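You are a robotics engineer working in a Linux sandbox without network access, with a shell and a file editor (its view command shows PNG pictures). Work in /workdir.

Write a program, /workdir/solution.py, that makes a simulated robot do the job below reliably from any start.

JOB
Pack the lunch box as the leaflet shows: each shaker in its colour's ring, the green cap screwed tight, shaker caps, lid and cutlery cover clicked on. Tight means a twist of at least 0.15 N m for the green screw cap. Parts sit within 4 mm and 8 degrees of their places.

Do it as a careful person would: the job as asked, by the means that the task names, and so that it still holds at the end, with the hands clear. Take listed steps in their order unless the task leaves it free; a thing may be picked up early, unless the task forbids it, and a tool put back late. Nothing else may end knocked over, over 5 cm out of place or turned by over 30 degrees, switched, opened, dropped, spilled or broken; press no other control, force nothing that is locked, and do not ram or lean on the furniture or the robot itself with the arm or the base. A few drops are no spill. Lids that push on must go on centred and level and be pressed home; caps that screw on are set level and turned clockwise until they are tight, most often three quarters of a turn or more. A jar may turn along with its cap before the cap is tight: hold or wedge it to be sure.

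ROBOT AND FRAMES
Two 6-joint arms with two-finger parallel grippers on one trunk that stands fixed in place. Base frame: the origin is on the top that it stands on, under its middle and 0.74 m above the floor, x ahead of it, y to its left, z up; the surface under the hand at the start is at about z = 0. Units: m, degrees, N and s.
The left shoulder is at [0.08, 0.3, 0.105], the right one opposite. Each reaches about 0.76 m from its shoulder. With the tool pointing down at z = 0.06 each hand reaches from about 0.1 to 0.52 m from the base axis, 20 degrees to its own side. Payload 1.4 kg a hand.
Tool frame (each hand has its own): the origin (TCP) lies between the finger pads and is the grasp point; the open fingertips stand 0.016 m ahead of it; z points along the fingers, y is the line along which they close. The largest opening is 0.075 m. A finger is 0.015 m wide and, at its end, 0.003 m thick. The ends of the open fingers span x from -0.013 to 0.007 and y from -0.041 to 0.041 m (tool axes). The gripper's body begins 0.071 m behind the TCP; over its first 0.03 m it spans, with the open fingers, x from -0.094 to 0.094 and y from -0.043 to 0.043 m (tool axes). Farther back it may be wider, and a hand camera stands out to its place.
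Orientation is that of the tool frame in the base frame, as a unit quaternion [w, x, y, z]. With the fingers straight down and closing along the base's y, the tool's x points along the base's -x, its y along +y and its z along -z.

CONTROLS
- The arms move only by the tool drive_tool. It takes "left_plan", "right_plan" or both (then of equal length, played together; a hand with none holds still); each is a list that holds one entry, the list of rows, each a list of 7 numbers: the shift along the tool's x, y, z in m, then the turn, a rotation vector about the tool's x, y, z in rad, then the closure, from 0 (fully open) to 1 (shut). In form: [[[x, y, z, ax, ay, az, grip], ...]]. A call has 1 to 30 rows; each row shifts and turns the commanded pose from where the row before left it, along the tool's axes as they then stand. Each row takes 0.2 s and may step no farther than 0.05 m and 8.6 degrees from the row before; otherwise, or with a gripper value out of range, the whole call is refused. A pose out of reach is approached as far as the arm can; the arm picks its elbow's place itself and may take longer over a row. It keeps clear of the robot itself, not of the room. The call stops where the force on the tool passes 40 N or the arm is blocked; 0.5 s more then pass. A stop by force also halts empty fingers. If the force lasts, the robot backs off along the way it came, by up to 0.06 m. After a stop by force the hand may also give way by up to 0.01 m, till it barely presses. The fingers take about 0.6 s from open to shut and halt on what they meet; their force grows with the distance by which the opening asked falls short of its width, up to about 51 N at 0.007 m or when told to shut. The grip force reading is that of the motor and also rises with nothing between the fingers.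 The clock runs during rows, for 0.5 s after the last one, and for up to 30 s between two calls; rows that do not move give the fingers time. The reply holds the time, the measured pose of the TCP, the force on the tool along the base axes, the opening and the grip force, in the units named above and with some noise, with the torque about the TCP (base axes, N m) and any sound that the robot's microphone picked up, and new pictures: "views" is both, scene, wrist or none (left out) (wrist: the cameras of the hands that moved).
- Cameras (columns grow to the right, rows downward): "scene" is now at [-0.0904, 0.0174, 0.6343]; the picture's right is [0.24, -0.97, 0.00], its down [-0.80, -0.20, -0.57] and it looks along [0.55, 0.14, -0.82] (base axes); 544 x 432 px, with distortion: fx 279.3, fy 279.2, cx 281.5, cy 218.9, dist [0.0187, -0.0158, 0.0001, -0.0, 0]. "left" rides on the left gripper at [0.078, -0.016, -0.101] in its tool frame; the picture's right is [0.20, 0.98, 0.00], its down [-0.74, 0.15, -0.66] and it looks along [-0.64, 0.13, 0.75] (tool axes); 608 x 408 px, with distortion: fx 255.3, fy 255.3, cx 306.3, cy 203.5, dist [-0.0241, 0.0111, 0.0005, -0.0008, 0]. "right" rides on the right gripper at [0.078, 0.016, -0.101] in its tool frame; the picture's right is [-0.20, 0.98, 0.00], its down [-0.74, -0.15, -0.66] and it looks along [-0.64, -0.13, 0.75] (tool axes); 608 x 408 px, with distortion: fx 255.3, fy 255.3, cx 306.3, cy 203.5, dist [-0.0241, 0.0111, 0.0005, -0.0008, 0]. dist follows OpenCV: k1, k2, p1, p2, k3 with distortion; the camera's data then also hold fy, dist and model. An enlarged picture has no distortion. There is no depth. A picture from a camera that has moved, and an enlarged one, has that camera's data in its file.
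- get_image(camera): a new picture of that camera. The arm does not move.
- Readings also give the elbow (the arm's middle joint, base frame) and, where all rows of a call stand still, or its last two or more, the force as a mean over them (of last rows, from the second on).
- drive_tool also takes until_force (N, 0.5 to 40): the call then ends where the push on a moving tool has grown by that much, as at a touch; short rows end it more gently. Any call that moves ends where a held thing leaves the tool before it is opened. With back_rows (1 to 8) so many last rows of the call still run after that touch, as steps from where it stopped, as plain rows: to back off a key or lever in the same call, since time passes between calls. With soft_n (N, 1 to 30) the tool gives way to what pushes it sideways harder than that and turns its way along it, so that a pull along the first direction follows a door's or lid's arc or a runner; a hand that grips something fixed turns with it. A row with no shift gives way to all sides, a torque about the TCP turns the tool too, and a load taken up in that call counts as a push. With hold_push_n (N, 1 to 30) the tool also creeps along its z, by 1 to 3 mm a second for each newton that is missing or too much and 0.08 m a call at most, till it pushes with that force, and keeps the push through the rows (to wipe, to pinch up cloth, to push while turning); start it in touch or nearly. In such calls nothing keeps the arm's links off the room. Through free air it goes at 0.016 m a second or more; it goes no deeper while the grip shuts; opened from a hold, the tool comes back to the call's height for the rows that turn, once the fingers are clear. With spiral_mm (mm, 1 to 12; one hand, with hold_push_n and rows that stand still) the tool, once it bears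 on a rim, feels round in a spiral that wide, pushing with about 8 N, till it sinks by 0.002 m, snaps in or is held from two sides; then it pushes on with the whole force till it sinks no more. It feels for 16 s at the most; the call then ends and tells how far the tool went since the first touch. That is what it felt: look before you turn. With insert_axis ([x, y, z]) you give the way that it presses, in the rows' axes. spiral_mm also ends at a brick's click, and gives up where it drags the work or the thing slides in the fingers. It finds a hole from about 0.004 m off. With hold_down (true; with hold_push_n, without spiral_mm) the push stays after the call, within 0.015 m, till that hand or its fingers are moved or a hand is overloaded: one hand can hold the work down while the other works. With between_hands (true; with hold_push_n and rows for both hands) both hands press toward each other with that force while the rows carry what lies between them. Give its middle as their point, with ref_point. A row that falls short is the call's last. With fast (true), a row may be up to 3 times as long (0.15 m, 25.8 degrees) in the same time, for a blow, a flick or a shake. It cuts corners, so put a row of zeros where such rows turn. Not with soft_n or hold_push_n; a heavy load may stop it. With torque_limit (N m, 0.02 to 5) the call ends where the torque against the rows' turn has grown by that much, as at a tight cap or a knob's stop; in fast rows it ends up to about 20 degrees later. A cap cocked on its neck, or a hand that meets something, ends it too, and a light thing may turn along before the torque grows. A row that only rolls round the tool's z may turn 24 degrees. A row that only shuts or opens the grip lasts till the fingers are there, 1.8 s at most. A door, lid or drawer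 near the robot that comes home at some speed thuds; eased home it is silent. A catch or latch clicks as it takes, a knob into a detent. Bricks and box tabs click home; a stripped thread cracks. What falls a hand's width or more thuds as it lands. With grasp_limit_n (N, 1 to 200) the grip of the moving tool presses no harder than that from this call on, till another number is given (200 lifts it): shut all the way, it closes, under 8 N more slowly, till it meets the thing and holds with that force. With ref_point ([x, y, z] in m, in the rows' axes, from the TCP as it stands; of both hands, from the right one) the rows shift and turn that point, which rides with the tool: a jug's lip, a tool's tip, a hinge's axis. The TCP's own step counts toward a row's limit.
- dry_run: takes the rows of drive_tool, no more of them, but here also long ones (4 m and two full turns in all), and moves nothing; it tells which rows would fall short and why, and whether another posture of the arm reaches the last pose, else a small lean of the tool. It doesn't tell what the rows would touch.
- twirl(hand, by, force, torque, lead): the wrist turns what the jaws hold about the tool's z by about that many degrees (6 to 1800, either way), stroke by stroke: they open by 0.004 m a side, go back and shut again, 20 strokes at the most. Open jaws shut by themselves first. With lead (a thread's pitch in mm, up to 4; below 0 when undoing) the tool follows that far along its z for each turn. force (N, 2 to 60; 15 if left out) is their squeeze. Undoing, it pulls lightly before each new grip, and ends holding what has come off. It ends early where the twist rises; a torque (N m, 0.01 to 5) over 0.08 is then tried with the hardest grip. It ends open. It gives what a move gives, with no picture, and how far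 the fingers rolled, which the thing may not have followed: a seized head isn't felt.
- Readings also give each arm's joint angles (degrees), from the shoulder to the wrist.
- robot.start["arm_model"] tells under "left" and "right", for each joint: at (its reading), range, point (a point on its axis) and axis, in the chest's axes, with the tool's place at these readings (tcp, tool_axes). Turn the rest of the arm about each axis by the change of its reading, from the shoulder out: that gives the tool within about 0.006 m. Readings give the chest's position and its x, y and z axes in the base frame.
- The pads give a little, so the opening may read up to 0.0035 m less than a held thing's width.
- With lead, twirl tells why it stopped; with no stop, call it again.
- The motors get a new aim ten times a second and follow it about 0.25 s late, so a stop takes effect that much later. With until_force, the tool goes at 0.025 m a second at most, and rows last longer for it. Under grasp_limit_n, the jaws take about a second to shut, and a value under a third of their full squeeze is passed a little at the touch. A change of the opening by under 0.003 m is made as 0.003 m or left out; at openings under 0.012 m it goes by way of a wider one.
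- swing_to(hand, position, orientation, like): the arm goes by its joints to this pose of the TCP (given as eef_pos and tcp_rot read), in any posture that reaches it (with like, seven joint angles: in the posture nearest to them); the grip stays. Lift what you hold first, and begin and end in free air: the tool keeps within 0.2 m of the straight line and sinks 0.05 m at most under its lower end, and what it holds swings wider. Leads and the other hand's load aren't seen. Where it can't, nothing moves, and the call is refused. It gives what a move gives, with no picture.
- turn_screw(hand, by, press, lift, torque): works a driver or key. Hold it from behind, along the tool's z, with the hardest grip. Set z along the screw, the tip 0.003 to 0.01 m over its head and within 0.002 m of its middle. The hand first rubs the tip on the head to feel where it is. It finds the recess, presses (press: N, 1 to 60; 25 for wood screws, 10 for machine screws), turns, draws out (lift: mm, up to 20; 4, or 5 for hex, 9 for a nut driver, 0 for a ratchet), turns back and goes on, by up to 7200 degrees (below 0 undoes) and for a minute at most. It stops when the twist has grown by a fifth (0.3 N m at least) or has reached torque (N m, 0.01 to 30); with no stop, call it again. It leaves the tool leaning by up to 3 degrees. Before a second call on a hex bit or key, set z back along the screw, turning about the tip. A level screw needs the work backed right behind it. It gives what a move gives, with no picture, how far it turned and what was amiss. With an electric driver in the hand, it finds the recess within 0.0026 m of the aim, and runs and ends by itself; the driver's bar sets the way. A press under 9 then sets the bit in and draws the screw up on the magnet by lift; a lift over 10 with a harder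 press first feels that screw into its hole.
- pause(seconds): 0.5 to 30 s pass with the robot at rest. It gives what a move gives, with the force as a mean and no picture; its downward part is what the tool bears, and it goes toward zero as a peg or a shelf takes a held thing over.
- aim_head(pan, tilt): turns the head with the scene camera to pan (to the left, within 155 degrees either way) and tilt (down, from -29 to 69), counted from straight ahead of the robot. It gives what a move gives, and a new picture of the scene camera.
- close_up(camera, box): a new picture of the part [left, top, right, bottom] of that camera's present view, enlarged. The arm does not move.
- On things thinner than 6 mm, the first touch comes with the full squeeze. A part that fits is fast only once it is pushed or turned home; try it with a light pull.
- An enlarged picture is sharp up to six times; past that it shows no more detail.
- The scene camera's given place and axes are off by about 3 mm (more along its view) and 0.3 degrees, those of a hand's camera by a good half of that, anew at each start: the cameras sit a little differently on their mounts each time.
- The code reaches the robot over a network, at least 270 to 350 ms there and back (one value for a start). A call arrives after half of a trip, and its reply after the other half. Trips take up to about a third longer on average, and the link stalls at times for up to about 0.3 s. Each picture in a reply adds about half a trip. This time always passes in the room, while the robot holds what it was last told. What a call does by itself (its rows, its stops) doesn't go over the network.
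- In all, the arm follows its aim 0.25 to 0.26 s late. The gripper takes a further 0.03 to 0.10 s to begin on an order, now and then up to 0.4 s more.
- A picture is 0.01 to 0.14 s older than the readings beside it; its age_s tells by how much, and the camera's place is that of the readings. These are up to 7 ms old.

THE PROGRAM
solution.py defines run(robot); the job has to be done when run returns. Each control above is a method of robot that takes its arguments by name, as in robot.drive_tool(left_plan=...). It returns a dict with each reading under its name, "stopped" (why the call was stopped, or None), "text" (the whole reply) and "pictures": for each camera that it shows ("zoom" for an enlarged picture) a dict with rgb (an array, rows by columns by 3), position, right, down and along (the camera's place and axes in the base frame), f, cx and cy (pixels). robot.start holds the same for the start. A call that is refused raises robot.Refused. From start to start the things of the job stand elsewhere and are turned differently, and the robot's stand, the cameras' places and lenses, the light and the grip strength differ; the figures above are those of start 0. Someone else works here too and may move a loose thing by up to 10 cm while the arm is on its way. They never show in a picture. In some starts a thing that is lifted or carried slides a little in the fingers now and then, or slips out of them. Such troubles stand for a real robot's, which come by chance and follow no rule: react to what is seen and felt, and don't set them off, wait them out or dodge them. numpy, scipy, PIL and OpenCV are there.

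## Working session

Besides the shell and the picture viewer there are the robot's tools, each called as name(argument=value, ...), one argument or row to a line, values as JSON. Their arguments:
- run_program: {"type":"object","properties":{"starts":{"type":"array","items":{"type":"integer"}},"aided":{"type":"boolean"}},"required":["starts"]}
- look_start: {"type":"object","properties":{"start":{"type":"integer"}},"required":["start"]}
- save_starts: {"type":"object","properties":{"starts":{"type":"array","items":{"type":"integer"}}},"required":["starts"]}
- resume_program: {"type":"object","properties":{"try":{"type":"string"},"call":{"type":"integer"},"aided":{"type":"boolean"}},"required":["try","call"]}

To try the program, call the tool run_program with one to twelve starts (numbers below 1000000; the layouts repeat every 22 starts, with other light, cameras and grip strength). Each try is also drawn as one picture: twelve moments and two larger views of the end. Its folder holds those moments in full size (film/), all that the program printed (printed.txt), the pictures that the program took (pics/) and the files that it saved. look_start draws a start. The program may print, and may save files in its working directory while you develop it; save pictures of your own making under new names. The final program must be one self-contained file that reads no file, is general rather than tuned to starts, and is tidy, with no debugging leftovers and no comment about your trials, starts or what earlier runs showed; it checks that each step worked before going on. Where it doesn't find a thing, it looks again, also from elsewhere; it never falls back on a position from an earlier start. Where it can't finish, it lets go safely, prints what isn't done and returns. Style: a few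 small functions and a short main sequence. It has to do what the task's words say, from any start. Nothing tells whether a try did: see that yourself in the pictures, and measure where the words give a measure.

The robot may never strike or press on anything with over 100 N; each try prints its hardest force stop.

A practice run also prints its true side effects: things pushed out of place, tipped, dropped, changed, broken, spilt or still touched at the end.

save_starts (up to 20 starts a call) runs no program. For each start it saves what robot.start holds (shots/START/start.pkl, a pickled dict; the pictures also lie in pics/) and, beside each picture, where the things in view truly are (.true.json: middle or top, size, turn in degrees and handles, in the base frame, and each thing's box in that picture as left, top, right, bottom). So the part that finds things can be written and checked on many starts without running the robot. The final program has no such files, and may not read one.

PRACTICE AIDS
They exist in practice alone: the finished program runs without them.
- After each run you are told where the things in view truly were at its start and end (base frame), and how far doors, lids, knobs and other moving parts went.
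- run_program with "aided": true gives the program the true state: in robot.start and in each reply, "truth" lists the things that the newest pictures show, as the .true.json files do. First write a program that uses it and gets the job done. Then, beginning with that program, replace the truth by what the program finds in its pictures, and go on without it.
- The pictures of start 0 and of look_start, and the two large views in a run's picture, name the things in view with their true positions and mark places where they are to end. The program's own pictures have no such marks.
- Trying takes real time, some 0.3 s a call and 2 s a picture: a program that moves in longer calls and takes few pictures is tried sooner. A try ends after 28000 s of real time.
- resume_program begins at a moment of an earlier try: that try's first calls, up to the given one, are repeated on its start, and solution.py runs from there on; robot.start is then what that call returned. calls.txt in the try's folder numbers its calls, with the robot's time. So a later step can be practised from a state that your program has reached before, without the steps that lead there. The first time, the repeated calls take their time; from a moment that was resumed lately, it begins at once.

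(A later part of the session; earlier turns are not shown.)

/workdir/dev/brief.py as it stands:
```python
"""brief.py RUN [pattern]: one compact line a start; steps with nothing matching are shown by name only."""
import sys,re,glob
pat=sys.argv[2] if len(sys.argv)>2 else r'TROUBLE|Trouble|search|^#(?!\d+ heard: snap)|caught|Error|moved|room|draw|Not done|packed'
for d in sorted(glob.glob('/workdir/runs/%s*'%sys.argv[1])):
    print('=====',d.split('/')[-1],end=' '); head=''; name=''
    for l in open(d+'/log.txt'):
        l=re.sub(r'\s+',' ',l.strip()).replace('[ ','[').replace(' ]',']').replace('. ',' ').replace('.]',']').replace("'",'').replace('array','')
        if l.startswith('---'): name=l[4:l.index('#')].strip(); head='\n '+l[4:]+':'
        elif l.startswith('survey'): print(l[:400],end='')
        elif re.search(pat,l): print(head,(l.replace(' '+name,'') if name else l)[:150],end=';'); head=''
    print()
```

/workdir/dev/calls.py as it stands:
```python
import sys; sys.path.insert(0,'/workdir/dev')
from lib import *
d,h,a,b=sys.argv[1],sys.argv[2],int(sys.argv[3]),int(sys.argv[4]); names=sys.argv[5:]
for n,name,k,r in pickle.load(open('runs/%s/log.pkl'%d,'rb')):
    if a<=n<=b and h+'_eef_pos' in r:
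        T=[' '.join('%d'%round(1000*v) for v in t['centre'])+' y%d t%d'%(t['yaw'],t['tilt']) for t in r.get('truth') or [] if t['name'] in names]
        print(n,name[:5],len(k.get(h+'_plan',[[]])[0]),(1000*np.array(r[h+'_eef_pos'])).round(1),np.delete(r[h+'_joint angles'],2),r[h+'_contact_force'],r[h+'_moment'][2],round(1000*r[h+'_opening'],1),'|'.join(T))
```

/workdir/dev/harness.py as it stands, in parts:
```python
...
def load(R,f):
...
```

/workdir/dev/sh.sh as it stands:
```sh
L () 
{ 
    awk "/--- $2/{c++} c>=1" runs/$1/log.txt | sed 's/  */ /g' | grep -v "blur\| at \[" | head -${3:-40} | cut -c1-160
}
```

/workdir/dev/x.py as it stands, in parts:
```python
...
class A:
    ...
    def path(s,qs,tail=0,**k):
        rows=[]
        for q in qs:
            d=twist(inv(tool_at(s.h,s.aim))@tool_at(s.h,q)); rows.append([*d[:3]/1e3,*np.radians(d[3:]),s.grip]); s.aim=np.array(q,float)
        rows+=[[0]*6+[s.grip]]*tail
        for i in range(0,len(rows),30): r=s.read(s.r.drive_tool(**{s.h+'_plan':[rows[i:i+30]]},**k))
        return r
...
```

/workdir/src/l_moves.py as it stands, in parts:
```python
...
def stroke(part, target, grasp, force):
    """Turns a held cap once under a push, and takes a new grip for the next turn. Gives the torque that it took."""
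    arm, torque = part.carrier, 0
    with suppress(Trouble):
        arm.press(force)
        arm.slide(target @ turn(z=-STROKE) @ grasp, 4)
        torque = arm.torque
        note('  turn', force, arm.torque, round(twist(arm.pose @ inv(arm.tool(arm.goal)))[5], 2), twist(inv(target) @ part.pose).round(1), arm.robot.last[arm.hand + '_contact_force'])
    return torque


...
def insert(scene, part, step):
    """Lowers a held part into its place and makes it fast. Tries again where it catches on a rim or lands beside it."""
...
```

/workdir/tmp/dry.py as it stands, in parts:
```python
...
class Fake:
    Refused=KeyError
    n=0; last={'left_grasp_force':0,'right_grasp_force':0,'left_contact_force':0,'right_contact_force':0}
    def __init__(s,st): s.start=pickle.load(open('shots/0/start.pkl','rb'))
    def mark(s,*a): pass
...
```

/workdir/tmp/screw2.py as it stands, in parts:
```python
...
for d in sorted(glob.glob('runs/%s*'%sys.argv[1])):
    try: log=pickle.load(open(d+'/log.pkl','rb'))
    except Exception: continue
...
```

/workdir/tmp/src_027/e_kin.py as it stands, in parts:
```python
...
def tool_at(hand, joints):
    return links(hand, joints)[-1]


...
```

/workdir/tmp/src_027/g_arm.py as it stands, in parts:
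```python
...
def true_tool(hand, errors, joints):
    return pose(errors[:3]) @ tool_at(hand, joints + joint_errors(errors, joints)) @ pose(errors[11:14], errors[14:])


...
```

```bash
cd /workdir; python3 dev/brief.py 028 | sed 's/; the commanded pose is now the measured one//g; s/STOP stopped in row//g; s/the force on the tool passed its limit//g; s/(the readings are from after the stop)[^;]*;[^;]*;/;/g; s/the held thing left the tool/LEFT/g' | cut -c1-420
```

```text
===== 028_start55 survey (([7.85, -3.45]), {lid: ([6., 20., 0., -1])})
 black cap # 384: search box 0.54 377 [-0 0.1 0 0.5 -0.3 0.2];
 cover # 604: The lunch box is packed.;
===== 028_start66 survey (([-0.2, 4.2]), {frittata 1: ([2., 0., -6., -0]), tomato 1: ([1., 1., -6., 0]), tomato 2: ([-36., -53., -5., 0]), spoon: ([-2., 2., -5., 1])})
 frittata 1 # 146: #157  3 (right hand): LEFT; caught [1.9 -1.1 0.7 -0.2 -0.2 -0.2];
 pot # 439: caught [-0.2 -0.7 7.1 0.3 0.8 0.3]; caught [-0.5 -1.3 8.1 0 1 0.2]; caught [-0.5 -3 8.6 -0.2 0.7 0.3]; Trouble: the does not sit right;
 pot # 504: Trouble: the is not where it was;
 pot # 509: Trouble: not found:;
 pot # 603: Trouble: not found:;
 pot # 697: Trouble: not found:;
 pot # 791: Trouble: not found:;
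 pot # 885: Trouble: not found:; Not done:, black cap, white cap, green cap, lid, spoon, fork, cover;
===== 028_start67 survey (([5.1, -0.9]), {})
 cover # 613: #662  1 (left hand):  at 41 N ; caught [1.2 -0.3 4.3 0 -0.1 0.3]; #685  1 (left hand):  at 42 N ; caught [2 -0.9 4.2 -0.2 -0.4 0.5]; #704  1 (left hand):  at 43 N ; caught [1.1 -0.1 4 0 -0.3 0.5]; The lunch box is packed.;
===== 028_start68 survey (([0.3, -3.2]), {})
 long divider # 84: room [-48 0 -0 0 -0 100] [110 0] left 0;
 cover # 622: The lunch box is packed.;
===== 028_start69 survey (([4 , 5.9]), {pepper shaker: ([-4., -1., -0., 0]), spoon: ([-8., -4., 0., -0])})
 long divider # 85: room [-12 -12 -0 0 -0 -30] [52 0] left 0;
 frittata 1 # 160: caught [-0.7 -1.1 0.3 0.1 -0 0.1];
 spoon # 576: Trouble: the left hand cannot get there with the;
 cover # 671: The lunch box is packed.;
===== 028_start70 survey (([3.3, -1.1]), {lid: ([-2., 4., 3., -0]), cover: ([1., 6., 0., -0]), salt shaker: ([-3., -5., 0., 0]), spoon: ([0., 6., -1., 0]), fork: ([-1., 6., 0., -0])})
 frittata 2 # 171: #182  9 (right hand): LEFT; Trouble: the right arm was stopped: stopped in row 9 (right hand): LEFT;
 frittata 2 # 183: moved 0.14 [-37.2 8.6 -0 -0 -0 -0.6]; search 0.6 90 [0 0 0 0 -0 0]; search 0.34 371 [-8.7 -0.6 -4.7 1.8 2.3 -14.1];
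 tomato 3 # 317: #325  3 (right hand): LEFT;
 cover # 643: The lunch box is packed.;
===== 028_start71 survey (([1.85, 0.6]), {black cap: ([-6., 3., -0., 0]), spoon: ([3., 2., -4., -0])})
 long divider # 87: room [-12 36 -1 0 -0 50] [80 0] left 0;
 short divider # 130: #154  1 (left hand):  at 40 N ; Trouble: the left arm was stopped: stopped in row 1 (left hand):  at 40 N (the readings are from after the stop);
 lid # 602: #624  6 (left hand): LEFT; Trouble: the left arm was stopped: stopped in row 6 (left hand): LEFT;
 cover # 731: The lunch box is packed.;
===== 028_start76 survey (([-7., 0]), {})
 frittata 1 # 144: #155  3 (right hand): LEFT; caught [3.3 0.8 1.9 -0.3 -0.6 -0.2]; Trouble: the does not sit right;
 frittata 1 # 192: Trouble: the has slipped out;
 frittata 1 # 207: #245  3 (left hand): LEFT; caught [-0.4 -1.5 1 -0.2 0.1 0.1];
 pepper shaker # 398: search box 0.62 440 [-0.4 1.1 0 0.3 -0 -0.1];
 white cap # 503: moved 0.01 [89.6 17 0.1 -0 -0 -0]; search box 0.64 545 [0.2 -0.4 -0 0.3 0.1 -0.1];
 cover # 709: The lunch box is packed.;
===== 028_start81 survey (([-0.9, 0.7]), {lid: ([59., -27., -0., -0]), frittata 1: ([1., 1., -4., 1])})
 frittata 1 # 146: caught [0.7 -1.6 0.8 -0.1 0.1 -0.2];
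 lid # 570: moved 0.14 [-61 25.8 0 0 0 -0.1];
 cover # 665: Trouble: the is not where it was;
 cover # 679: The lunch box is packed.;
===== 028_start82 survey (([-0.2, 4.7]), {cover: ([-5., -1., -0., -0]), frittata 2: ([2., 2., -6., -1]), white cap: ([428., 3., 0., 0])})
 white cap # 430: Trouble: the is not where it was;
 white cap # 433: Trouble: the is not where it was;
 white cap # 463: Trouble: the is not where it was;
 white cap # 493: Trouble: the is not where it was;
 white cap # 523: Trouble: the is not where it was;
 white cap # 553: Trouble: the is not where it was;
 white cap # 583: Trouble: the is not where it was; Not done:, green cap, lid, spoon, fork, cover;
```

```bash
cd /workdir; source dev/sh.sh; L 028_start66 "pot" 48 | cut -c1-110; python3 dev/calls.py 028_start66 left 446 508 'dressing pot' 'lunch box' | sed 's/  */ /g; s/\[ /[/g' | awk '{print $1,$2,$3,$4,$5,$6,$(NF-13),$(NF-12),$(NF-11),$(NF-10),$(NF-9),$(NF-8),$(NF-7),$(NF-6),$(NF-5),$(NF-4),$(NF-3),$(NF-2),$(NF-1),$NF}' | head -70
```

```text
--- pot # 439
plan pot 2.5 ('left', 0.0) None 0.0 1.9
 locate pot 0.72 317 [ 1.6 2.1 2. -0. 0. 0. ]
 locate pot 0.88 357 [-0.8 -0.5 2. -0. 0. -0. ]
 grasp pot [ 1.6 -0.4 0.9 0.2 -0. -0.2] opening 39.1 40 13.1
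 in hand pot 0.98 293 [ 0.4 0.4 -0.1 -0.3 1.3 0.1]
 locate box 0.86 426 [-0.3 -0.3 -0.3 -0. -0. -0.1]
 caught [-0.2 -0.7 7.1 0.3 0.8 0.3]
 in hand pot 0.94 293 [-0.7 0.6 -0.9 2.1 0.4 -0.1]
 locate box 0.84 428 [-0.1 0.4 -0. -0. -0. 0. ]
 caught [-0.5 -1.3 8.1 0. 1. 0.2]
 in hand pot 0.96 296 [ 0. 0. -0.4 1. 0.4 -0.1]
 locate box 0.83 434 [-0.3 -0. 0.1 -0. -0. 0. ]
 caught [-0.5 -3. 8.6 -0.2 0.7 0.3]
 in hand pot 0.98 291 [ 0.3 -0.1 -0.2 0.1 -1. -0. ]
 locate box 0.87 426 [-0.2 0.2 -0. -0. -0. 0. ]
 down [ 4.6 1.6 2.6 1. -0.4 -0.2] [2.6 1.6 2.6]
 locate box 0.75 511 [ 0. 0.1 -0.1 0. -0. 0. ]
 verify pot 0.27 273 [2.1 0.2 0.4 0.1 1. 0. ] [2.1 0.2]
 verify pot 0.2 328 [ 1.5 -0.5 0.1 -0.3 0.4 -0. ] [ 1.5 -0.5]

Trouble: the pot does not sit right
--- pot # 504
plan pot 4.3 ('left', 0.0) None 2.4 1.9
 wide pot 0.5 0.51 [ 4.6 -0.5 4.1 0. 0. 0. ]
 locate pot 0.5 280 [ 4.8 -0.5 3.9 0. 0. 0. ]
 wide pot 0.42 0.43 [ 1.1 0.4 -0.2 0. 0. 0. ]
 lost pot 0.42 356

Trouble: the pot is not where it was
--- pot # 509
 rings 0.36 0.15
 rings 0.34 0.16

Trouble: not found: pot
--- pot # 603
 rings 0.38 0.28
 rings 0.32 0.16

Trouble: not found: pot
--- pot # 697
 rings 0.34 0.15
 rings 0.32 0.2

Trouble: not found: pot
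--- pot # 791
 rings 0.31 0.16
 rings 0.33 0.17
446 drive 7 [136.9 -121.9 39.1] [0.2, -1.6, 0.9] 0.0 56.4 305 250 21 y-97 t0|128 -135 22 y-170 t0
447 drive 3 [136.6 -122.1 38.2] [0.7, 0.6, 4.1] 0.01 39.1 305 250 21 y-97 t0|128 -135 22 y-170 t0
448 drive 8 [136.9 -117.1 75.5] [-0.7, 0.2, -1.3] -0.04 39.1 305 250 21 y-97 t0|128 -131 58 y-170 t1
449 drive 27 [336.4 226.2 89.3] [0.6, 0.4, 0.5] 0.01 39.1 305 250 21 y-97 t0|335 217 79 y63 t1
452 drive 8 [337.2 225.7 89.8] [0.5, 0.5, 0.3] -0.02 39.1 305 250 21 y-97 t0|336 216 80 y63 t0
453 drive 8 [337. 227.2 88.1] [0.3, 1.0, 1.3] -0.02 39.1 305 250 21 y-97 t0|336 218 78 y63 t1
454 drive 8 [336.4 225.8 89.1] [1.1, 0.4, 0.6] -0.01 39.1 305 250 21 y-97 t0|335 216 79 y63 t0
455 drive 8 [336.7 226.3 88.9] [-0.1, 0.8, 0.7] 0.02 39.1 305 250 21 y-97 t0|335 217 79 y63 t0
456 drive 18 [334.3 226.9 46.1] [0.8, -0.3, 5.2] 0.0 39.1 305 250 21 y-97 t0|333 217 36 y63 t1
457 drive 3 [334.4 226.9 46.1] [0.7, -1.2, 6.8] 0.02 39.1 305 250 21 y-97 t0|333 217 36 y63 t1
458 drive 7 [334.5 227. 45.5] [0.7, -0.9, 10.3] -0.01 39.3 305 250 21 y-97 t0|333 218 36 y63 t1
459 drive 4 [334.7 227.1 45.1] [0.5, -1.0, 12.1] -0.01 39.3 305 250 21 y-97 t0|334 218 36 y63 t2
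460 drive 4 [335. 227.3 44.5] [0.8, -1.5, 13.4] -0.01 39.5 305 250 21 y-97 t0|334 218 35 y63 t2
461 drive 1 [335.3 226.9 43.6] [0.0, -1.5, 14.6] 0.02 39.7 305 250 21 y-97 t0|335 218 35 y64 t4
462 drive 3 [335.6 227.3 44. [0.7, -0.2, 1.7] 0.01 39.7 305 250 21 y-97 t0|335 218 35 y64 t4
463 drive 8 [332.6 227.5 86.4] [0.3, -0.2, -1.8] 0.01 39.7 305 250 21 y-97 t0|331 217 77 y64 t4
464 drive 8 [336.6 226.5 91.3] [-0.2, -0.4, 0.2] -0.01 39.7 305 250 21 y-97 t0|335 216 82 y64 t4
467 drive 8 [336.2 227.7 86.8] [-0.2, 0.5, 0.0] -0.04 39.7 305 250 21 y-97 t0|335 218 78 y64 t2
468 drive 18 [334.4 227.7 43.8] [-0.5, 0.4, 5.9] -0.04 39.7 305 250 21 y-97 t0|334 218 36 y64 t2
469 drive 3 [334.4 227.7 43.8] [0.5, 0.0, 7.0] -0.03 39.7 305 250 21 y-97 t0|334 218 36 y64 t2
470 drive 7 [334.4 227.7 43.7] [0.0, -1.6, 12.5] -0.04 39.7 305 250 21 y-97 t0|334 219 36 y64 t2
471 drive 4 [334.7 227.7 43.5] [-0.2, -1.1, 12.7] -0.02 39.7 305 250 21 y-97 t0|334 219 35 y64 t2
472 drive 4 [334.8 227.8 43.5] [-1.6, -1.7, 14.1] 0.02 39.7 305 250 21 y-97 t0|334 219 35 y64 t2
473 drive 1 [334.9 228. 43.1] [-0.5, -1.7, 19.2] 0.0 39.9 305 250 21 y-97 t0|334 219 35 y64 t3
474 drive 3 [335.3 228.2 43.6] [-0.9, 0.3, 1.7] -0.01 39.9 305 250 21 y-97 t0|334 219 35 y64 t3
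475 drive 8 [333.7 226.9 84.5] [-1.5, 0.5, -2.2] 0.01 39.9 305 250 21 y-97 t0|332 216 76 y64 t3
476 drive 8 [337.1 225.5 91. [0.9, 0.5, 1.0] -0.04 39.9 305 250 21 y-97 t0|335 216 82 y64 t4
479 drive 13 [336. 225.8 86.9] [0.2, 0.3, 1.5] -0.03 39.9 305 250 21 y-97 t0|335 216 79 y65 t1
480 drive 18 [332.9 226.5 43.3] [0.1, -0.5, 4.2] 0.0 39.7 305 250 21 y-97 t0|332 217 36 y64 t1
481 drive 3 [332.9 226.6 43.2] [0.8, -0.9, 7.6] -0.02 39.7 305 250 21 y-97 t0|332 217 36 y64 t1
482 drive 7 [333.1 226.8 43.1] [-0.7, -1.1, 11.8] 0.02 39.7 305 250 21 y-97 t0|332 217 36 y64 t1
483 drive 4 [333.1 226.6 43.1] [-0.1, -0.7, 12.7] -0.04 39.7 305 250 21 y-97 t0|332 217 36 y64 t1
484 drive 4 [333.3 226.9 43.1] [-0.5, -1.6, 14.0] 0.0 39.7 305 250 21 y-97 t0|333 217 36 y64 t1
485 drive 1 [333. 226.7 42.9] [-0.7, -1.3, 19.8] -0.01 39.7 305 250 21 y-97 t0|333 217 36 y64 t1
486 drive 3 [333.4 227.2 43.3] [0.3, 0.0, 1.9] 0.02 39.7 305 250 21 y-97 t0|333 217 36 y64 t1
487 drive 8 [332.5 226.4 83.8] [-0.4, 0.3, -1.7] 0.05 39.7 305 250 21 y-97 t0|331 215 76 y64 t2
488 drive 13 [337.7 225.7 90.8] [0.3, -0.4, 0.9] -0.02 39.7 305 250 21 y-97 t0|336 216 82 y64 t4
491 drive 13 [336.2 228.9 86.8] [0.3, -0.1, 0.1] -0.01 39.7 305 250 21 y-97 t0|335 219 79 y64 t1
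492 drive 8 [336.5 230.5 86.6] [0.3, 0.1, 0.5] -0.01 39.7 305 250 21 y-97 t0|335 220 79 y64 t1
493 drive 18 [335.5 229.1 43.4] [0.1, -1.1, 5.6] -0.02 39.7 305 250 21 y-97 t0|335 220 36 y64 t1
494 drive 3 [335.6 229.2 43.4] [-0.3, -0.1, 7.6] -0.01 39.7 305 250 21 y-97 t0|335 220 36 y64 t1
495 drive 7 [335.7 229.7 43.3] [1.0, -2.4, 12.2] -0.01 39.7 305 250 21 y-97 t0|335 220 36 y64 t1
496 drive 4 [338.4 227.8 39. [-0.3, -2.4, 7.5] -0.03 39.3 305 251 21 y-97 t0|337 217 33 y69 t12
497 drive 4 [338.1 227. 37.9] [-1.1, -2.1, 8.7] -0.04 39.1 305 251 21 y-97 t0|337 216 32 y70 t14
498 drive 1 [337.2 225.5 36.3] [-0.8, -1.9, 13.2] -0.03 39.0 305 251 21 y-97 t0|337 215 31 y71 t18
499 drive 3 [337.5 225.4 36.4] [-0.5, -0.7, 1.0] -0.02 39.0 305 251 21 y-97 t0|337 215 31 y71 t18
500 drive 3 [337.5 225.4 36.4] [-0.1, 0.2, 1.3] -0.01 44.8 305 251 21 y-97 t0|337 215 31 y71 t18
501 drive 9 [335.1 225.8 84.1] [0.4, 0.4, -1.3] -0.03 44.8 305 251 21 y-97 t0|337 215 31 y71 t18
502 drive 8 [338.2 225.9 87.2] [-0.2, 0.8, 1.3] 0.0 44.8 305 251 21 y-97 t0|337 215 31 y71 t18
505 swing 0 [337.9 225.8 86.8] [1.1, 0.6, 0.3] 0.0 44.8 305 251 21 y-97 t0|337 215 31 y71 t18
506 drive 13 [336.4 225.1 90.2] [1.1, 0.5, 1.3] 0.0 69.9 305 251 21 y-97 t0|337 215 31 y71 t18
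508 drive 8 [334. 220.9 89.5] [1.3, 1.0, 1.4] -0.02 48.8 305 251 21 y-97 t0|337 215 31 y71 t18
```

```bash
cd /workdir; source dev/sh.sh; L 028_start82 "white cap" 22 | cut -c1-120; ls runs/028_start82/fits | tail -12 | tr '\n' ' '
```

```text
--- white cap # 430
plan white cap 0.4 ('left', 0.0) None 0.3 0.2
 wide white cap 0.02 0.12 [-2.3 10.1 2.5 -0. -0. 0. ]
 lost white cap 0.02 80

Trouble: the white cap is not where it was
--- white cap # 433
 rings 0.35 0.09
plan white cap 2.1 ('left', -12.0) None 0.6 2.0
 wide white cap 0.57 0.59 [-16. 1.8 56. 0. 0. -0. ]
 lost white cap 0.57 124

Trouble: the white cap is not where it was
--- white cap # 463
 rings 0.35 0.1
plan white cap 2.1 ('left', 12.0) None 0.6 2.1
 wide white cap 0.45 0.44 [-22.6 -5.1 31.8 0. -0. 0. ]
 lost white cap 0.45 116

Trouble: the white cap is not where it was
--- white cap # 493
 rings 0.35 0.1
523_6_white_cap.jpg 523_7_white_cap.jpg 523_8_white_cap.jpg 553_0_white_cap.jpg 553_1_white_cap.jpg 553_9_white_cap.jpg 583_2_white_cap.jpg 583_3_white_cap.jpg 583_4_white_cap.jpg 613_5_white_cap.jpg 613_6_white_cap.jpg 613_7_white_cap.jpg 
```

```bash
cd /workdir; head -9 runs/028_start66/log.txt | sed 's/  */ /g' | cut -c1-200; cat > tmp/t1.py <<'EOF'
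import sys; sys.path.insert(0,'/workdir/dev')
from lib import *
d='runs/028_start66'
ck=pickle.load(open(d+'/ck_calibrated.pkl','rb')); E={a['hand']:a['errors'] for a in ck['arms']}
for n,h,j0,j1,aim,goal,sense,_,push,rows in pickle.load(open(d+'/lags.pkl','rb')):
    if 452<=n<=458 or 466<=n<=469: print(n,'goal',true_tool(h,E[h],goal)[:3,3].round(1),'got',true_tool(h,E[h],j1)[:3,3].round(1),'read',tool_at(h,j1)[:3,3].round(1),(j1-goal).round(2),sense,goal.round(1))
EOF
python3 tmp/t1.py; grep -h "TRUE\|down" runs/028_start66/log.txt | sed 's/  */ /g' | tr '\n' ';' | cut -c1-1500
```

```text
 rings 0.82 0.08
left fingers 0.56 [-1. 0.6 3.4]
left 72 0.47 [-16.27 2.58 0.69 -0.72 0.55 -0.77 -3.46 -0.82 -1.05 0.06 -0.02 0.7 0.42 -1.89 -0.01 0.01 -0. ]
left 78 0.48 [-16.19 2.3 -1.37 -0.79 0.2 -1.02 -3.2 -0.88 -1.1 0.07 -0.04 0.67 0.3 -2.05 -0.1 0.07 0. ]
 rings 0.82 0.23
right fingers 0.53 [ 2.4 -0.7 -2.2]
right 77 0.52 [ 1.33 -1.3 0.48 -0.08 0.11 0.17 -1.18 -0.53 5.3 0.04 0.15 0.51 -0.27 -0.91 -0.07 -0.02 0.02]
right 77 0.47 [ 1.25 -1.41 0.5 -0.08 0.12 0.15 -1.18 -0.53 5.3 0.04 0.17 0.5 -0.25 -0.75 -0.07 -0.02 0.02]
 rings 0.71 0.2
452 goal [336.6 225.   87.7] got [337.6 223.8  88.4] read [337.2 225.7  89.8] [ 0.07  0.2  -0.42  0.16 -0.12 -0.06] [ 1.  1.  1. -1.  1.  1.] [ 22.8   9.4 102.8  72.   89.  -74. ]
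453 goal [336.6 225.   87.7] got [337.4 225.4  86.6] read [337.  227.2  88.1] [-0.21  0.24 -0.07 -0.08 -0.15 -0.25] [ 1.  1.  1. -1.  1.  1.] [ 22.8   9.4 102.8  72.   89.  -74. ]
454 goal [336.6 225.   87.7] got [336.8 223.8  87.6] read [336.4 225.8  89.1] [ 0.27  0.17 -0.16  0.04  0.17  0.24] [ 1.  1.  1. -1.  1.  1.] [ 22.8   9.4 102.8  72.   89.  -74. ]
455 goal [336.6 225.   87.7] got [337.1 224.4  87.5] read [336.7 226.3  88.9] [-0.02 -0.02  0.02 -0.16 -0.16 -0.16] [ 1.  1.  1. -1.  1.  1.] [ 22.8   9.4 102.8  72.   89.  -74. ]
456 goal [336.6 225.   40.8] got [334.7 224.9  44.5] read [334.3 226.9  46.1] [ 0.29 -0.37 -0.35  0.97  0.27  0.26] [ 1.  1.  1. -1.  1.  1.] [ 22.8  11.7 110.9  61.5  89.  -74. ]
457 goal [336.5 225.   39.8] got [334.8 224.9  44.5] read [334.4 226.9  46.1] [ 0.27 -0.41 -0.55  1.2   0.27  0.24] [ 1.  1.  1. -1.  1.  1.] [ 22.8  11.8 111.1  61.3  89.  -74. ]
458 goal [336.5 225.   32.8] got [334.9 224.9  43.9] read [334.5 227.   45.5] [ 0.39 -0.85 -1.49  2.6   0.51  0.36] [ 1.  1.  1. -1.  1.  1.] [ 22.8  12.3 112.1  59.7  89.  -74. ]
467 goal [336.5 225.8  86.8] got [336.6 225.8  85.9] read [336.2 227.7  86.8] [ 0.09  0.35 -0.18  0.17  0.17  0.07] [ 1.  1.  1. -1.  1.  1.] [ 22.7   7.4 105.3  69.4  89.2 -74. ]
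468 goal [336.5 225.8  39.9] got [334.8 225.7  42.8] read [334.4 227.7  43.8] [ 0.31 -0.16 -0.44  0.99  0.32  0.29] [ 1.  1.  1. -1.  1.  1.] [ 22.7   9.9 113.3  58.8  89.2 -74. ]
469 goal [336.4 225.8  38.9] got [334.8 225.7  42.8] read [334.4 227.7  43.8] [ 0.3  -0.22 -0.62  1.22  0.32  0.28] [ 1.  1.  1. -1.  1.  1.] [ 22.7   9.9 113.5  58.6  89.2 -74. ]
 down [-1.2 0.8 2.9 0.2 0.6 -0. ] [-1.2 0.8 2.9]; TRUE [-0. 0. 4. -0.] tilt 0 top 40; down [-1. 1. 0.3 0. 0.5 -0.1] [-1. 1. 0.3]; TRUE [-0. 0. 4. 90.] tilt 0 top 40; down [ 0.9 0.1 0.6 -0. -0.1 -0.2] [0.9 0.1 0.6]; down [ 0.8 -1. 0.5 -0.5 0.1 0.1] [-0.7 0.2 0.5]; TRUE [-82.2 -36.3 4. -90. ] tilt 0 top 34; down [-0.7 0.7 0.8 0.1 -0.2 -0. ] [ 0.7 -0.7 0.8]; TRUE [-29.7 -36.9 4. 1. ] tilt 0 top 34; down [-0.7 -0.5 1.1 0.1 -0. -0.2] [0.7 0.5 1.1]; TRUE [-55.7 35.5 4. 180. ] tilt 0 top 40; down [-0.7 0.7 0.6 0.1 -0. -0.1] [ 0.7 -0.7 0.6]; TRUE [ 89.1 -36.4 0. 156. ] tilt 15 top 32; down [ 2.4 0.6 0.5 -0.4 -0.6 0.1] [-2.4 -0.6 0.5]; TRUE [ 22.6 -36.5 4. 66. ] tilt 1 top 29; down [1.3 0.1 0.6 0.1 0.1 0.1] [1.3 0.1 0.6]; TRUE [ 55.9 -36.5 2. 71. ] tilt 9 top 30; down [-0.6 0.2 0.7 -0.2 -0.2 -0.3] [ 0.6 -0.2 0.7]; TRUE [95.5 34.9 4. 42. ] tilt 0 top 47; down [ 0.3 1. 0.4 0.3 0.4 -0. ] [0.3 1. 0.4]; TRUE [ 67.2 35.5 4. -104. ] tilt 0 top 47; down [ 4.6 1.6 2.6 1. -0.4 -0.2] [2.6 1.6 2.6];
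```

```bash
cd /workdir; python3 dev/mont.py 3 0.5 runs/028_start66/fits/45[01]_?_{pot,box}.jpg runs/028_start66/fits/504_?_pot.jpg runs/028_start82/fits/{433,463,493}_?_white_cap.jpg 2>&1 | tail -1
```

```text
(no output)
```

View /workdir/tmp/a.png

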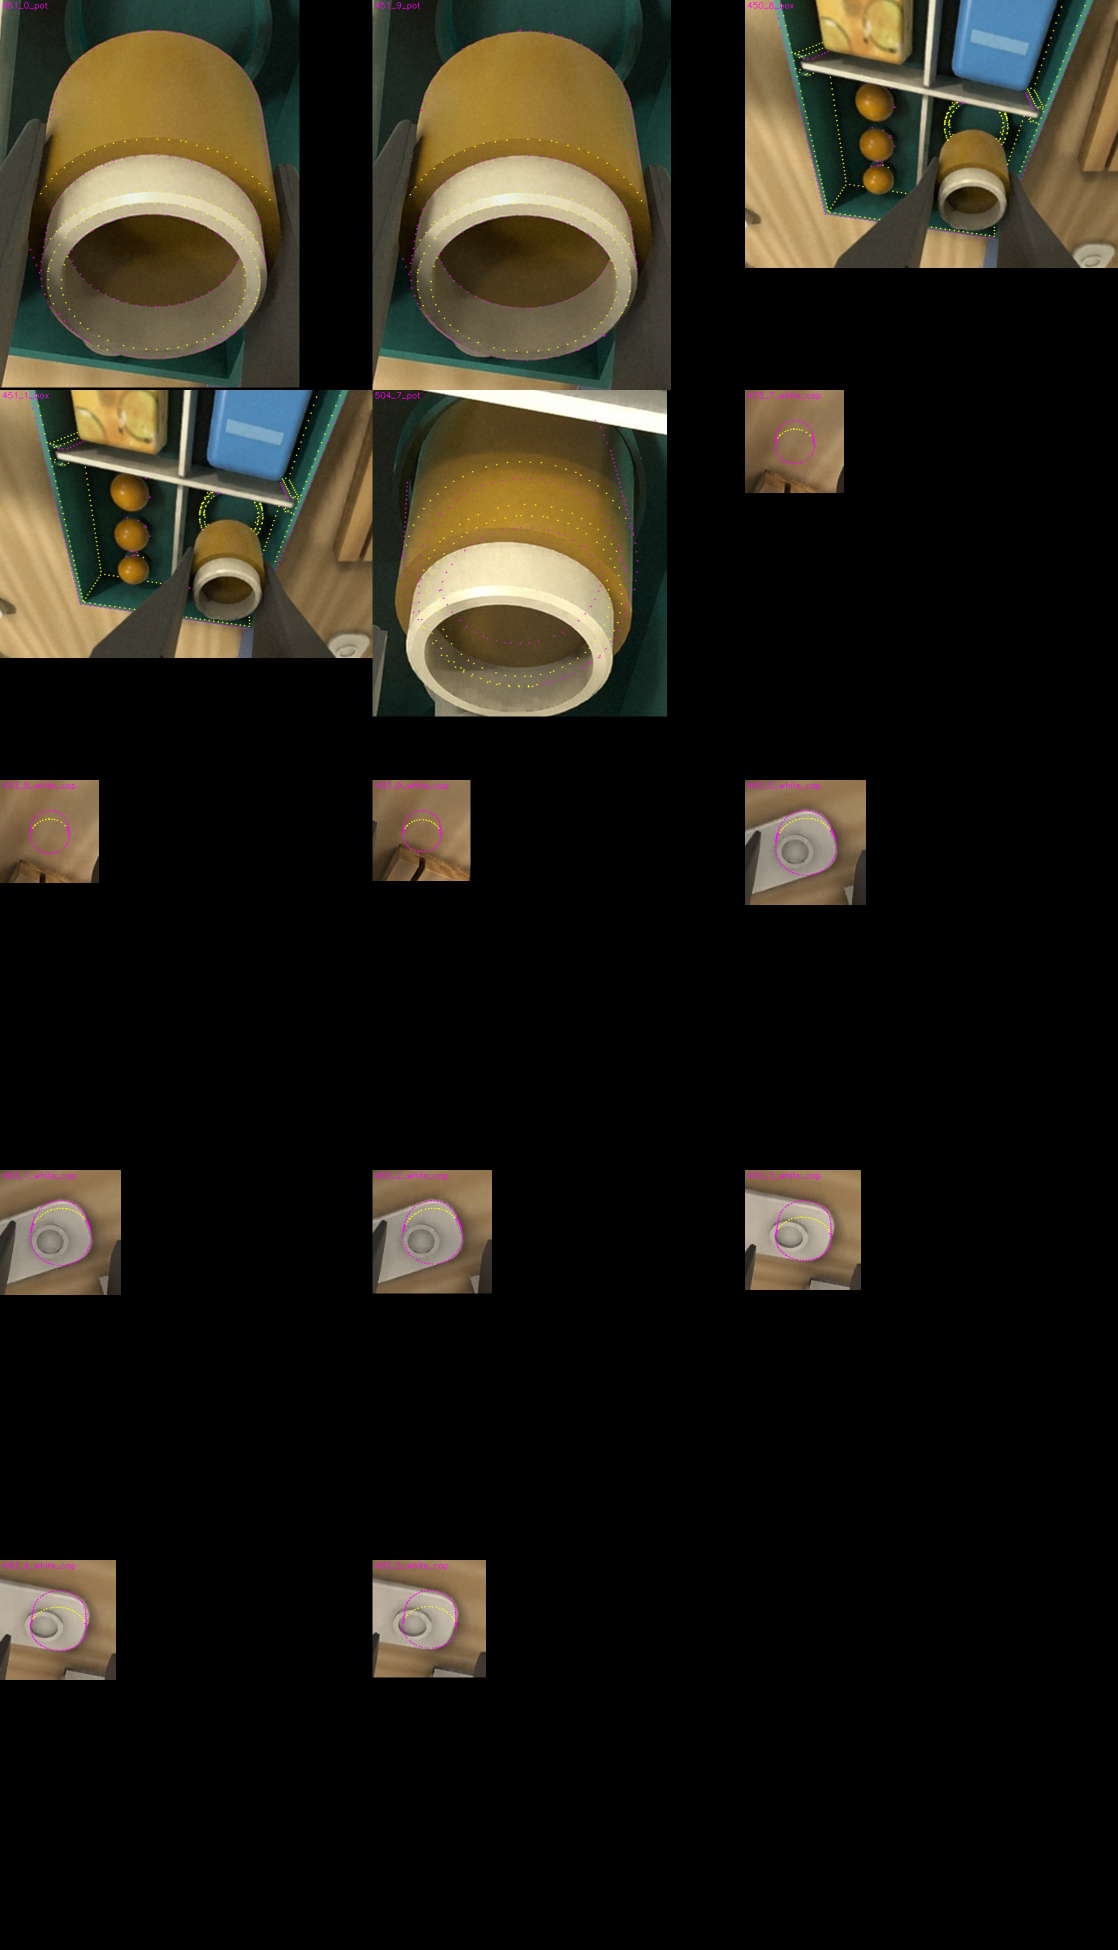

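```bash
cd /workdir; python3 - <<'EOF'
import re,glob,numpy as np
T={'frittata 1':(-81.5,-35.75),'frittata 2':(-30.5,-35.75),'ice pack':(-55.75,35.75)}
num=lambda s:np.array([float(x) for x in re.findall(r'-?\d+\.?\d*',s)])
rows=[]
for d in sorted(glob.glob('runs/028_*')):
    name=None; o=[]
    for l in open(d+'/log.txt'):
        if l.startswith('---'): name=l[4:l.index('#')].strip(); seq=[]
        if name in T:
            if ' down' in l: dn=num(re.findall(r'\[.*?\]',l)[1])[:2]
            if 'astray' in l: b=re.findall(r'\[.*?\]',l); a=num(b[0])[:2]; seq.append('d%s a%s'%(dn,a))
            if 'verify' in l: v=num(re.findall(r'\[.*?\]',l)[1])
            if 'TRUE' in l: t=num(re.findall(r'\[.*?\]',l)[0])[:2]-T[name]; rows.append(np.r_[dn,a,v,t]); o.append(' '.join(seq[-2:])+' v%s T%s'%(v,t.round(1)))
    print(d[-7:],re.sub(r' +',' ',' | '.join(o)).replace('[ ','[').replace(' ]',']'))
R=np.array(rows); 
for n,i in(('down',0),('astray',2),('verify',4)): print(n,'-truth',(R[:,i:i+2]-R[:,6:]).mean(0).round(2),(R[:,i:i+2]-R[:,6:]).std(0).round(2))
print('truth',R[:,6:].mean(0).round(2),R[:,6:].std(0).round(2),'astray-verify',(R[:,2:4]-R[:,4:6]).std(0).round(2))
EOF
```

```text
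start55 d[-0.1 -1.1] a[-0.3 0.3] v[1.3 -0.] T[0.7 -0.] | d[0.1 -1.6] a[0.2 -0.6] v[1.4 -0.4] T[1.7 -0.2] | d[1.4 -0.1] a[1.6 -0.9] v[-2.9 -0.8] T[4.5 -1.5]
start66 d[0.9 0.1] a[2. -1.5] d[-0.7 0.2] a[0.4 -1.2] v[-0.4 -1.] T[-0.7 -0.5] | d[0.7 -0.7] a[-0.7 -1.1] v[0.2 -0.7] T[0.8 -1.1] | d[0.7 0.5] a[-0.5 -0.1] v[-0.3 0.] T[0. -0.2]
start67 d[1.2 -0.3] a[1.3 -0.8] v[2.1 -0.7] T[2.5 -1.1] | d[-0.1 -0.2] a[0.5 -0.8] v[1.2 -0.9] T[1.5 -1.8] | d[0.3 -0.8] a[0.9 -0.6] v[0.7 -0.6] T[0.5 -0.9]
start68 d[0.3 -0.9] a[1.2 -1.6] v[0.1 -1.5] T[0.1 -2.] | d[-0.4 0.1] a[-0.1 -0.3] v[0.8 -0.6] T[1.5 -1.5] | d[-0. 0.3] a[0.4 -0.6] v[0.5 -0.7] T[1. -1.9]
start69 d[0.7 0.8] a[1.1 2.] d[-0.8 -0.6] a[-1.2 0.9] v[0.6 1.7] T[0.6 2.6] | d[-0.8 -0.2] a[-0.5 1.4] v[0.3 1.4] T[0.2 1.4] | d[-0.9 0.5] a[-0.5 1.6] v[-0.5 1.6] T[0.4 1.6]
start70 d[0.2 -0.8] a[-0.9 -0.7] v[0.2 -0.9] T[-0.2 -0.9] | d[-0.4 -0.6] a[-1.6 -0.5] v[-0.7 -0.6] T[-0.1 -0.8] | d[-0.5 -0.9] a[-1.3 -0.9] v[-1.2 -1.] T[-0.6 -1.8]
start71 d[0.9 -0.4] a[1.6 -1.4] v[0.8 -1.5] T[0.2 -0.4] | d[-0. 0.3] a[-0.2 0.2] v[0.7 0.3] T[0.1 1.1] | d[0.2 -0.5] a[-0.2 -1.] v[0.1 -0.8] T[-0.1 0.4]
start76 d[0.1 -1.6] a[-0. -2.3] d[0.5 1.2] a[0.4 0.2] v[0.1 0.2] T[-0.2 -0.9] | d[-0.1 -1.] a[-0.2 -1.3] v[-1.2 -1.8] T[-1.2 -1.8] | d[0.8 -1.1] a[0.9 -1.6] v[0.2 -1.4] T[0.4 -0.8]
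start81 d[0.1 -0.8] a[1.1 -2.1] d[-0.5 2.1] a[0.6 0.7] v[-0.2 0.1] T[-0.2 0.8] | d[-0.6 -0.2] a[-1.2 -1.1] v[0. -1.2] T[0.2 -0.4] | d[-0.4 -0.6] a[-0.9 -1.4] v[-0.7 -1.2] T[-1. -1.5]
start82 d[1.9 -0.5] a[0.9 -0.3] v[1.9 -0.3] T[1.5 -0.2] | d[-0.1 0.5] a[-0.6 1.1] v[0.3 1.1] T[-0.5 0.8] | d[0.2 -0.7] a[0.1 0.] v[-0.1 -0.1] T[-0.2 0.2]
down -truth [-0.34  0.17] [0.97 1.18]
astray -truth [-0.44  0.02] [1.02 0.72]
verify -truth [-0.26  0.03] [1.4  0.64]
truth [ 0.44 -0.44] [1.12 1.13] astray-verify [1.17 0.25]
```

```bash
cd /workdir; cat > tmp/forces.py <<'EOF'
import sys; sys.path.insert(0,'/workdir/dev')
from lib import *
import re,collections
# force at the end of each downward call with no push, against the height still short of the goal
out=collections.defaultdict(list)
for d in sorted(glob.glob('runs/028_*')):
    ck=pickle.load(open(d+'/ck_calibrated.pkl','rb')); E={a['hand']:a['errors'] for a in ck['arms']}
    L={n:r for n,name,k,r in pickle.load(open(d+'/log.pkl','rb'))}
    steps=[(int(l.split('#')[1]),l[4:l.index('#')].strip(' 123')) for l in open(d+'/log.txt') if l.startswith('---')]
    last={}
    for n,h,j0,j1,aim,goal,sense,_,push,rows in pickle.load(open(d+'/lags.pkl','rb')):
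        g=true_tool(h,E[h],goal)[:3,3]; p=true_tool(h,E[h],j1)[:3,3]
        if h in last and not push and norm((g-last[h])[:2])<1 and g[2]<last[h][2]-12 and n>steps[0][0]:
            name=[s for k,s in steps if k<n][-1]; r=L[n]
            out[name,'held' if r[h+'_grasp_force']>1.5 else 'open'].append((r[h+'_contact_force'][2],p[2]-g[2],*(norm((p-g)[:2]),)))
        last[h]=g
for k,v in sorted(out.items(),key=lambda i:i[0][::-1]):
    v=np.array(v); print(k,len(v),'F',np.percentile(v[:,0],[0,50,90,100]).round(1),'dz',np.percentile(v[:,1],[0,50,100]).round(1),'xy',np.percentile(v[:,2],[50,90,100]).round(1))
EOF
python3 tmp/forces.py
```

```text
('black cap', 'held') 9 F [-0.1  1.1  1.6  1.8] dz [-0.3  0.3  1.2] xy [0.5 0.9 0.9]
('cover', 'held') 13 F [0.6 1.3 3.8 4.9] dz [-1.4  0.1  2.6] xy [0.7 1.6 4.4]
('fork', 'held') 9 F [0.7 1.4 2.  2.2] dz [-0.5  0.5  1.2] xy [0.9 1.1 1.1]
('frittata', 'held') 26 F [-0.5  0.7  1.4  1.8] dz [-2.3 -0.1  2.7] xy [0.7 1.3 1.5]
('green cap', 'held') 8 F [-0.1  0.6  1.4  1.6] dz [-0.3  0.   1. ] xy [0.6 1.  1.2]
('ice pack', 'held') 12 F [-0.7 -0.2  0.5  0.6] dz [-2.  -0.3  0.2] xy [0.9 1.3 1.6]
('lid', 'held') 8 F [-2.   0.   0.6  1.5] dz [-1.2 -0.4  0.2] xy [0.7 1.1 1.2]
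('pepper shaker', 'held') 11 F [0.  1.2 1.5 4.2] dz [-2.5  0.   1.6] xy [0.6 1.2 1.2]
('pot', 'held') 13 F [-0.3  1.4  5.8  6.6] dz [-1.3  0.5  3.9] xy [1.3 1.9 2.9]
('salt shaker', 'held') 10 F [0.5 1.1 2.4 6.5] dz [-0.3  0.4  4.7] xy [0.8 1.3 1.3]
('spoon', 'held') 9 F [0.6 1.2 1.6 1.7] dz [0.  0.6 2.3] xy [0.7 1.5 1.8]
('tomato', 'held') 31 F [0.1 1.2 1.7 2. ] dz [-1.   0.1  3. ] xy [0.8 1.3 2. ]
('white cap', 'held') 8 F [-0.1  0.7  2.3  3.1] dz [-0.1  0.4  0.9] xy [0.6 1.  1.2]
('black cap', 'open') 9 F [0.5 1.3 1.7 2. ] dz [-1.9  0.4  1.7] xy [0.8 1.3 1.5]
('cover', 'open') 10 F [0.6 1.  2.  2.1] dz [-3.4 -1.4  3.6] xy [0.8 1.5 2.2]
('fork', 'open') 7 F [0.7 1.3 1.8 1.9] dz [-1.6 -0.4  1. ] xy [0.7 1.3 1.7]
('frittata', 'open') 24 F [-0.3  1.2  1.9  7.2] dz [-2.4  0.6  6.2] xy [1.3 2.3 7. ]
('green cap', 'open') 7 F [0.7 1.2 1.7 1.8] dz [-2.5  0.1  1.6] xy [1.3 1.4 1.5]
('ice pack', 'open') 12 F [0.5 1.2 1.6 1.7] dz [-0.6  0.1  1.5] xy [0.7 1.2 1.4]
('lid', 'open') 9 F [0.5 1.  1.7 2. ] dz [-2.7  0.2  1.3] xy [0.4 1.4 1.6]
('long divider', 'open') 14 F [0.6 1.  1.2 1.6] dz [-3.8 -0.2  1.4] xy [0.7 1.1 1.5]
('pepper shaker', 'open') 11 F [0.6 1.3 1.9 2.3] dz [-1.2 -0.   3.7] xy [0.9 1.7 1.8]
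('pot', 'open') 10 F [0.6 1.4 1.8 2.1] dz [-1.4 -0.1  1.6] xy [1.  1.2 1.5]
('salt shaker', 'open') 10 F [-0.1  1.4  1.6  2.1] dz [-1.1 -0.1  0.7] xy [1.  1.3 1.4]
('short divider', 'open') 11 F [0.5 1.5 1.7 2.3] dz [-1.3  0.6  1.3] xy [0.7 1.3 1.6]
('spoon', 'open') 9 F [0.1 1.2 1.6 1.7] dz [-1.   0.6  2.7] xy [0.4 1.2 1.6]
('tomato', 'open') 23 F [0.4 1.3 1.7 2. ] dz [-8.2  0.2  1.6] xy [0.7 1.6 2.5]
('white cap', 'open') 7 F [0.7 1.2 1.6 1.8] dz [-2.4 -0.   1.7] xy [1.  1.8 1.8]
```

```bash
cd /workdir; source dev/sh.sh; L 028_start55 "ice pack" 14 | cut -c1-120; grep "verify ice" runs/028_start55/log.txt; ls runs/028_start55/fits | grep ice | tr '\n' ' '; n=$(grep -m1 -- "--- ice" runs/028_start55/log.txt | cut -d'#' -f2); python3 dev/calls.py 028_start55 left $((n+8)) $((n+30)) 'ice pack' 'lunch box' | sed 's/  */ /g; s/\[ /[/g' | sed 's/\] \[[^]]*\]/]/'
```

```text
--- ice pack # 202
plan ice pack 3.6 ('left', 0.0) None 0.0 3.6
 locate ice pack 1.0 182 [-2. 1.5 5.3 -0.1 -0.1 -0.1]
 locate ice pack 1.0 400 [-0.4 -0.1 1.5 -0.2 -0. 0.1]
 grasp ice pack [-0.8 -0.6 2.8 -0.1 -0.1 0.1] opening 46.0 46 22.5
 in hand ice pack 0.92 342 [ 0.5 0.8 -2.7 1.2 2.5 -0.1]
 locate box 0.71 358 [-0.3 1.3 -0.4 -0.1 0.1 -0.7]
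 down [ 1.4 -0.1 3. 0.5 -0. -0. ] [ 1.4 -0.1 3. ]
 astray 0.66 0.69 [ 1.6 -0.9 0.7] [ 0.6 0.7 0. -0.1 -0.1 0.1]
 locate box 0.85 590 [-2.3 0.2 0.5 0. -0.3 0. ]
 verify ice pack 0.78 167 [ 4. -1. 0.5 0.3 0.7 0.1] [ 4. -1.]
 verify ice pack 0.6 364 [-2.9 -0.8 0.4 0.5 -0.7 -0.1] [-2.9 -0.8]
 TRUE [-51.2 34.2 4. 179. ] tilt 0 top 40
== checkpoint ice pack call 235 t 597.5 cpu 52
  verify ice pack 0.78 167 [ 4.  -1.   0.5  0.3  0.7  0.1] [ 4. -1.]
  verify ice pack 0.6 364 [-2.9 -0.8  0.4  0.5 -0.7 -0.1] [-2.9 -0.8]
  verify ice pack 0.58 137 [-0.6 -0.7  0.5  1.2 -0.4 -0.2] [-0.6 -0.7]
182_8_ice_pack.jpg 209_3_ice_pack.jpg 209_5_ice_pack.jpg 211_6_ice_pack.jpg 220_8_ice_pack.jpg 234_2_ice_pack.jpg 235_3_ice_pack.jpg 523_9_ice_pack.jpg 210 drive 9 [136.4 -85.5 74.9] [0.7, 0.7, 1.5] -0.02 62.7 305 40 21 y-92 t0|130 -87 18 y91 t0
212 drive 6 [135.5 -85.6 47.3] [1.2, 0.2, 1.0] -0.03 62.7 305 40 21 y-92 t0|130 -87 18 y91 t0
213 drive 6 [135.5 -86.2 43.3] [0.9, -0.2, 0.8] 0.0 62.7 305 40 21 y-92 t0|130 -87 18 y91 t0
214 drive 3 [135.4 -86.1 43.1] [0.3, -0.1, 0.6] -0.04 62.7 305 40 21 y-92 t0|130 -87 18 y91 t0
215 drive 3 [135.2 -85.7 41.1] [0.3, 0.1, 2.4] -0.02 62.7 305 40 21 y-92 t0|130 -87 18 y91 t0
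216 drive 3 [135.4 -85.8 39.4] [1.4, -1.5, 4.2] 0.0 46.0 305 40 21 y-92 t0|129 -87 18 y91 t0
217 drive 7 [135.6 -83. 71.8] [0.1, 1.5, -3.9] -0.02 46.0 305 40 21 y-92 t0|128 -86 49 y91 t1
218 drive 19 [344.9 91.6 86.4] [0.7, -0.4, 0.3] -0.05 46.0 305 40 21 y-92 t0|340 91 71 y88 t1
221 drive 13 [345.7 90.4 80.9] [0.4, 0.4, -0.4] -0.04 46.0 305 40 21 y-92 t0|341 90 66 y87 t2
222 drive 8 [345.2 90.9 81.4] [0.1, 0.8, -0.3] -0.04 46.0 305 40 21 y-92 t0|340 90 66 y87 t2
223 drive 8 [345.7 91.2 83.1] [-0.1, 0.4, -0.8] -0.01 46.0 305 40 21 y-92 t0|341 90 68 y87 t3
224 drive 17 [345.6 90.2 40.3] [0.1, 0.6, 0.0] -0.03 46.0 305 40 21 y-92 t0|341 90 25 y87 t3
225 drive 3 [345.8 90. 39.5] [0.6, 0.3, -1.1] 0.0 46.0 305 40 21 y-92 t0|341 90 25 y87 t3
226 drive 6 [345.7 89.8 38.2] [-0.1, -1.2, 3.0] 0.0 46.0 305 40 21 y-92 t0|341 90 23 y87 t2
227 drive 4 [345.8 89.8 38.1] [1.7, -1.0, 4.4] 0.04 46.0 305 40 21 y-92 t0|341 90 23 y87 t2
228 drive 4 [345.9 89.6 37.1] [0.0, -1.4, 5.1] 0.01 46.0 305 40 21 y-92 t0|341 90 23 y87 t1
230 drive 3 [345.7 89.4 37.4] [-1.3, 1.2, -0.5] -0.02 46.0 305 40 21 y-92 t0|341 90 23 y87 t1
231 drive 3 [347. 89.3 37.5] [-0.5, 1.1, -0.2] 0.0 50.9 305 40 21 y-92 t0|341 90 22 y87 t0
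232 drive 8 [344.4 92.7 81.5] [0.5, 0.9, -2.2] -0.02 50.9 305 40 21 y-92 t0|341 90 22 y87 t0
```

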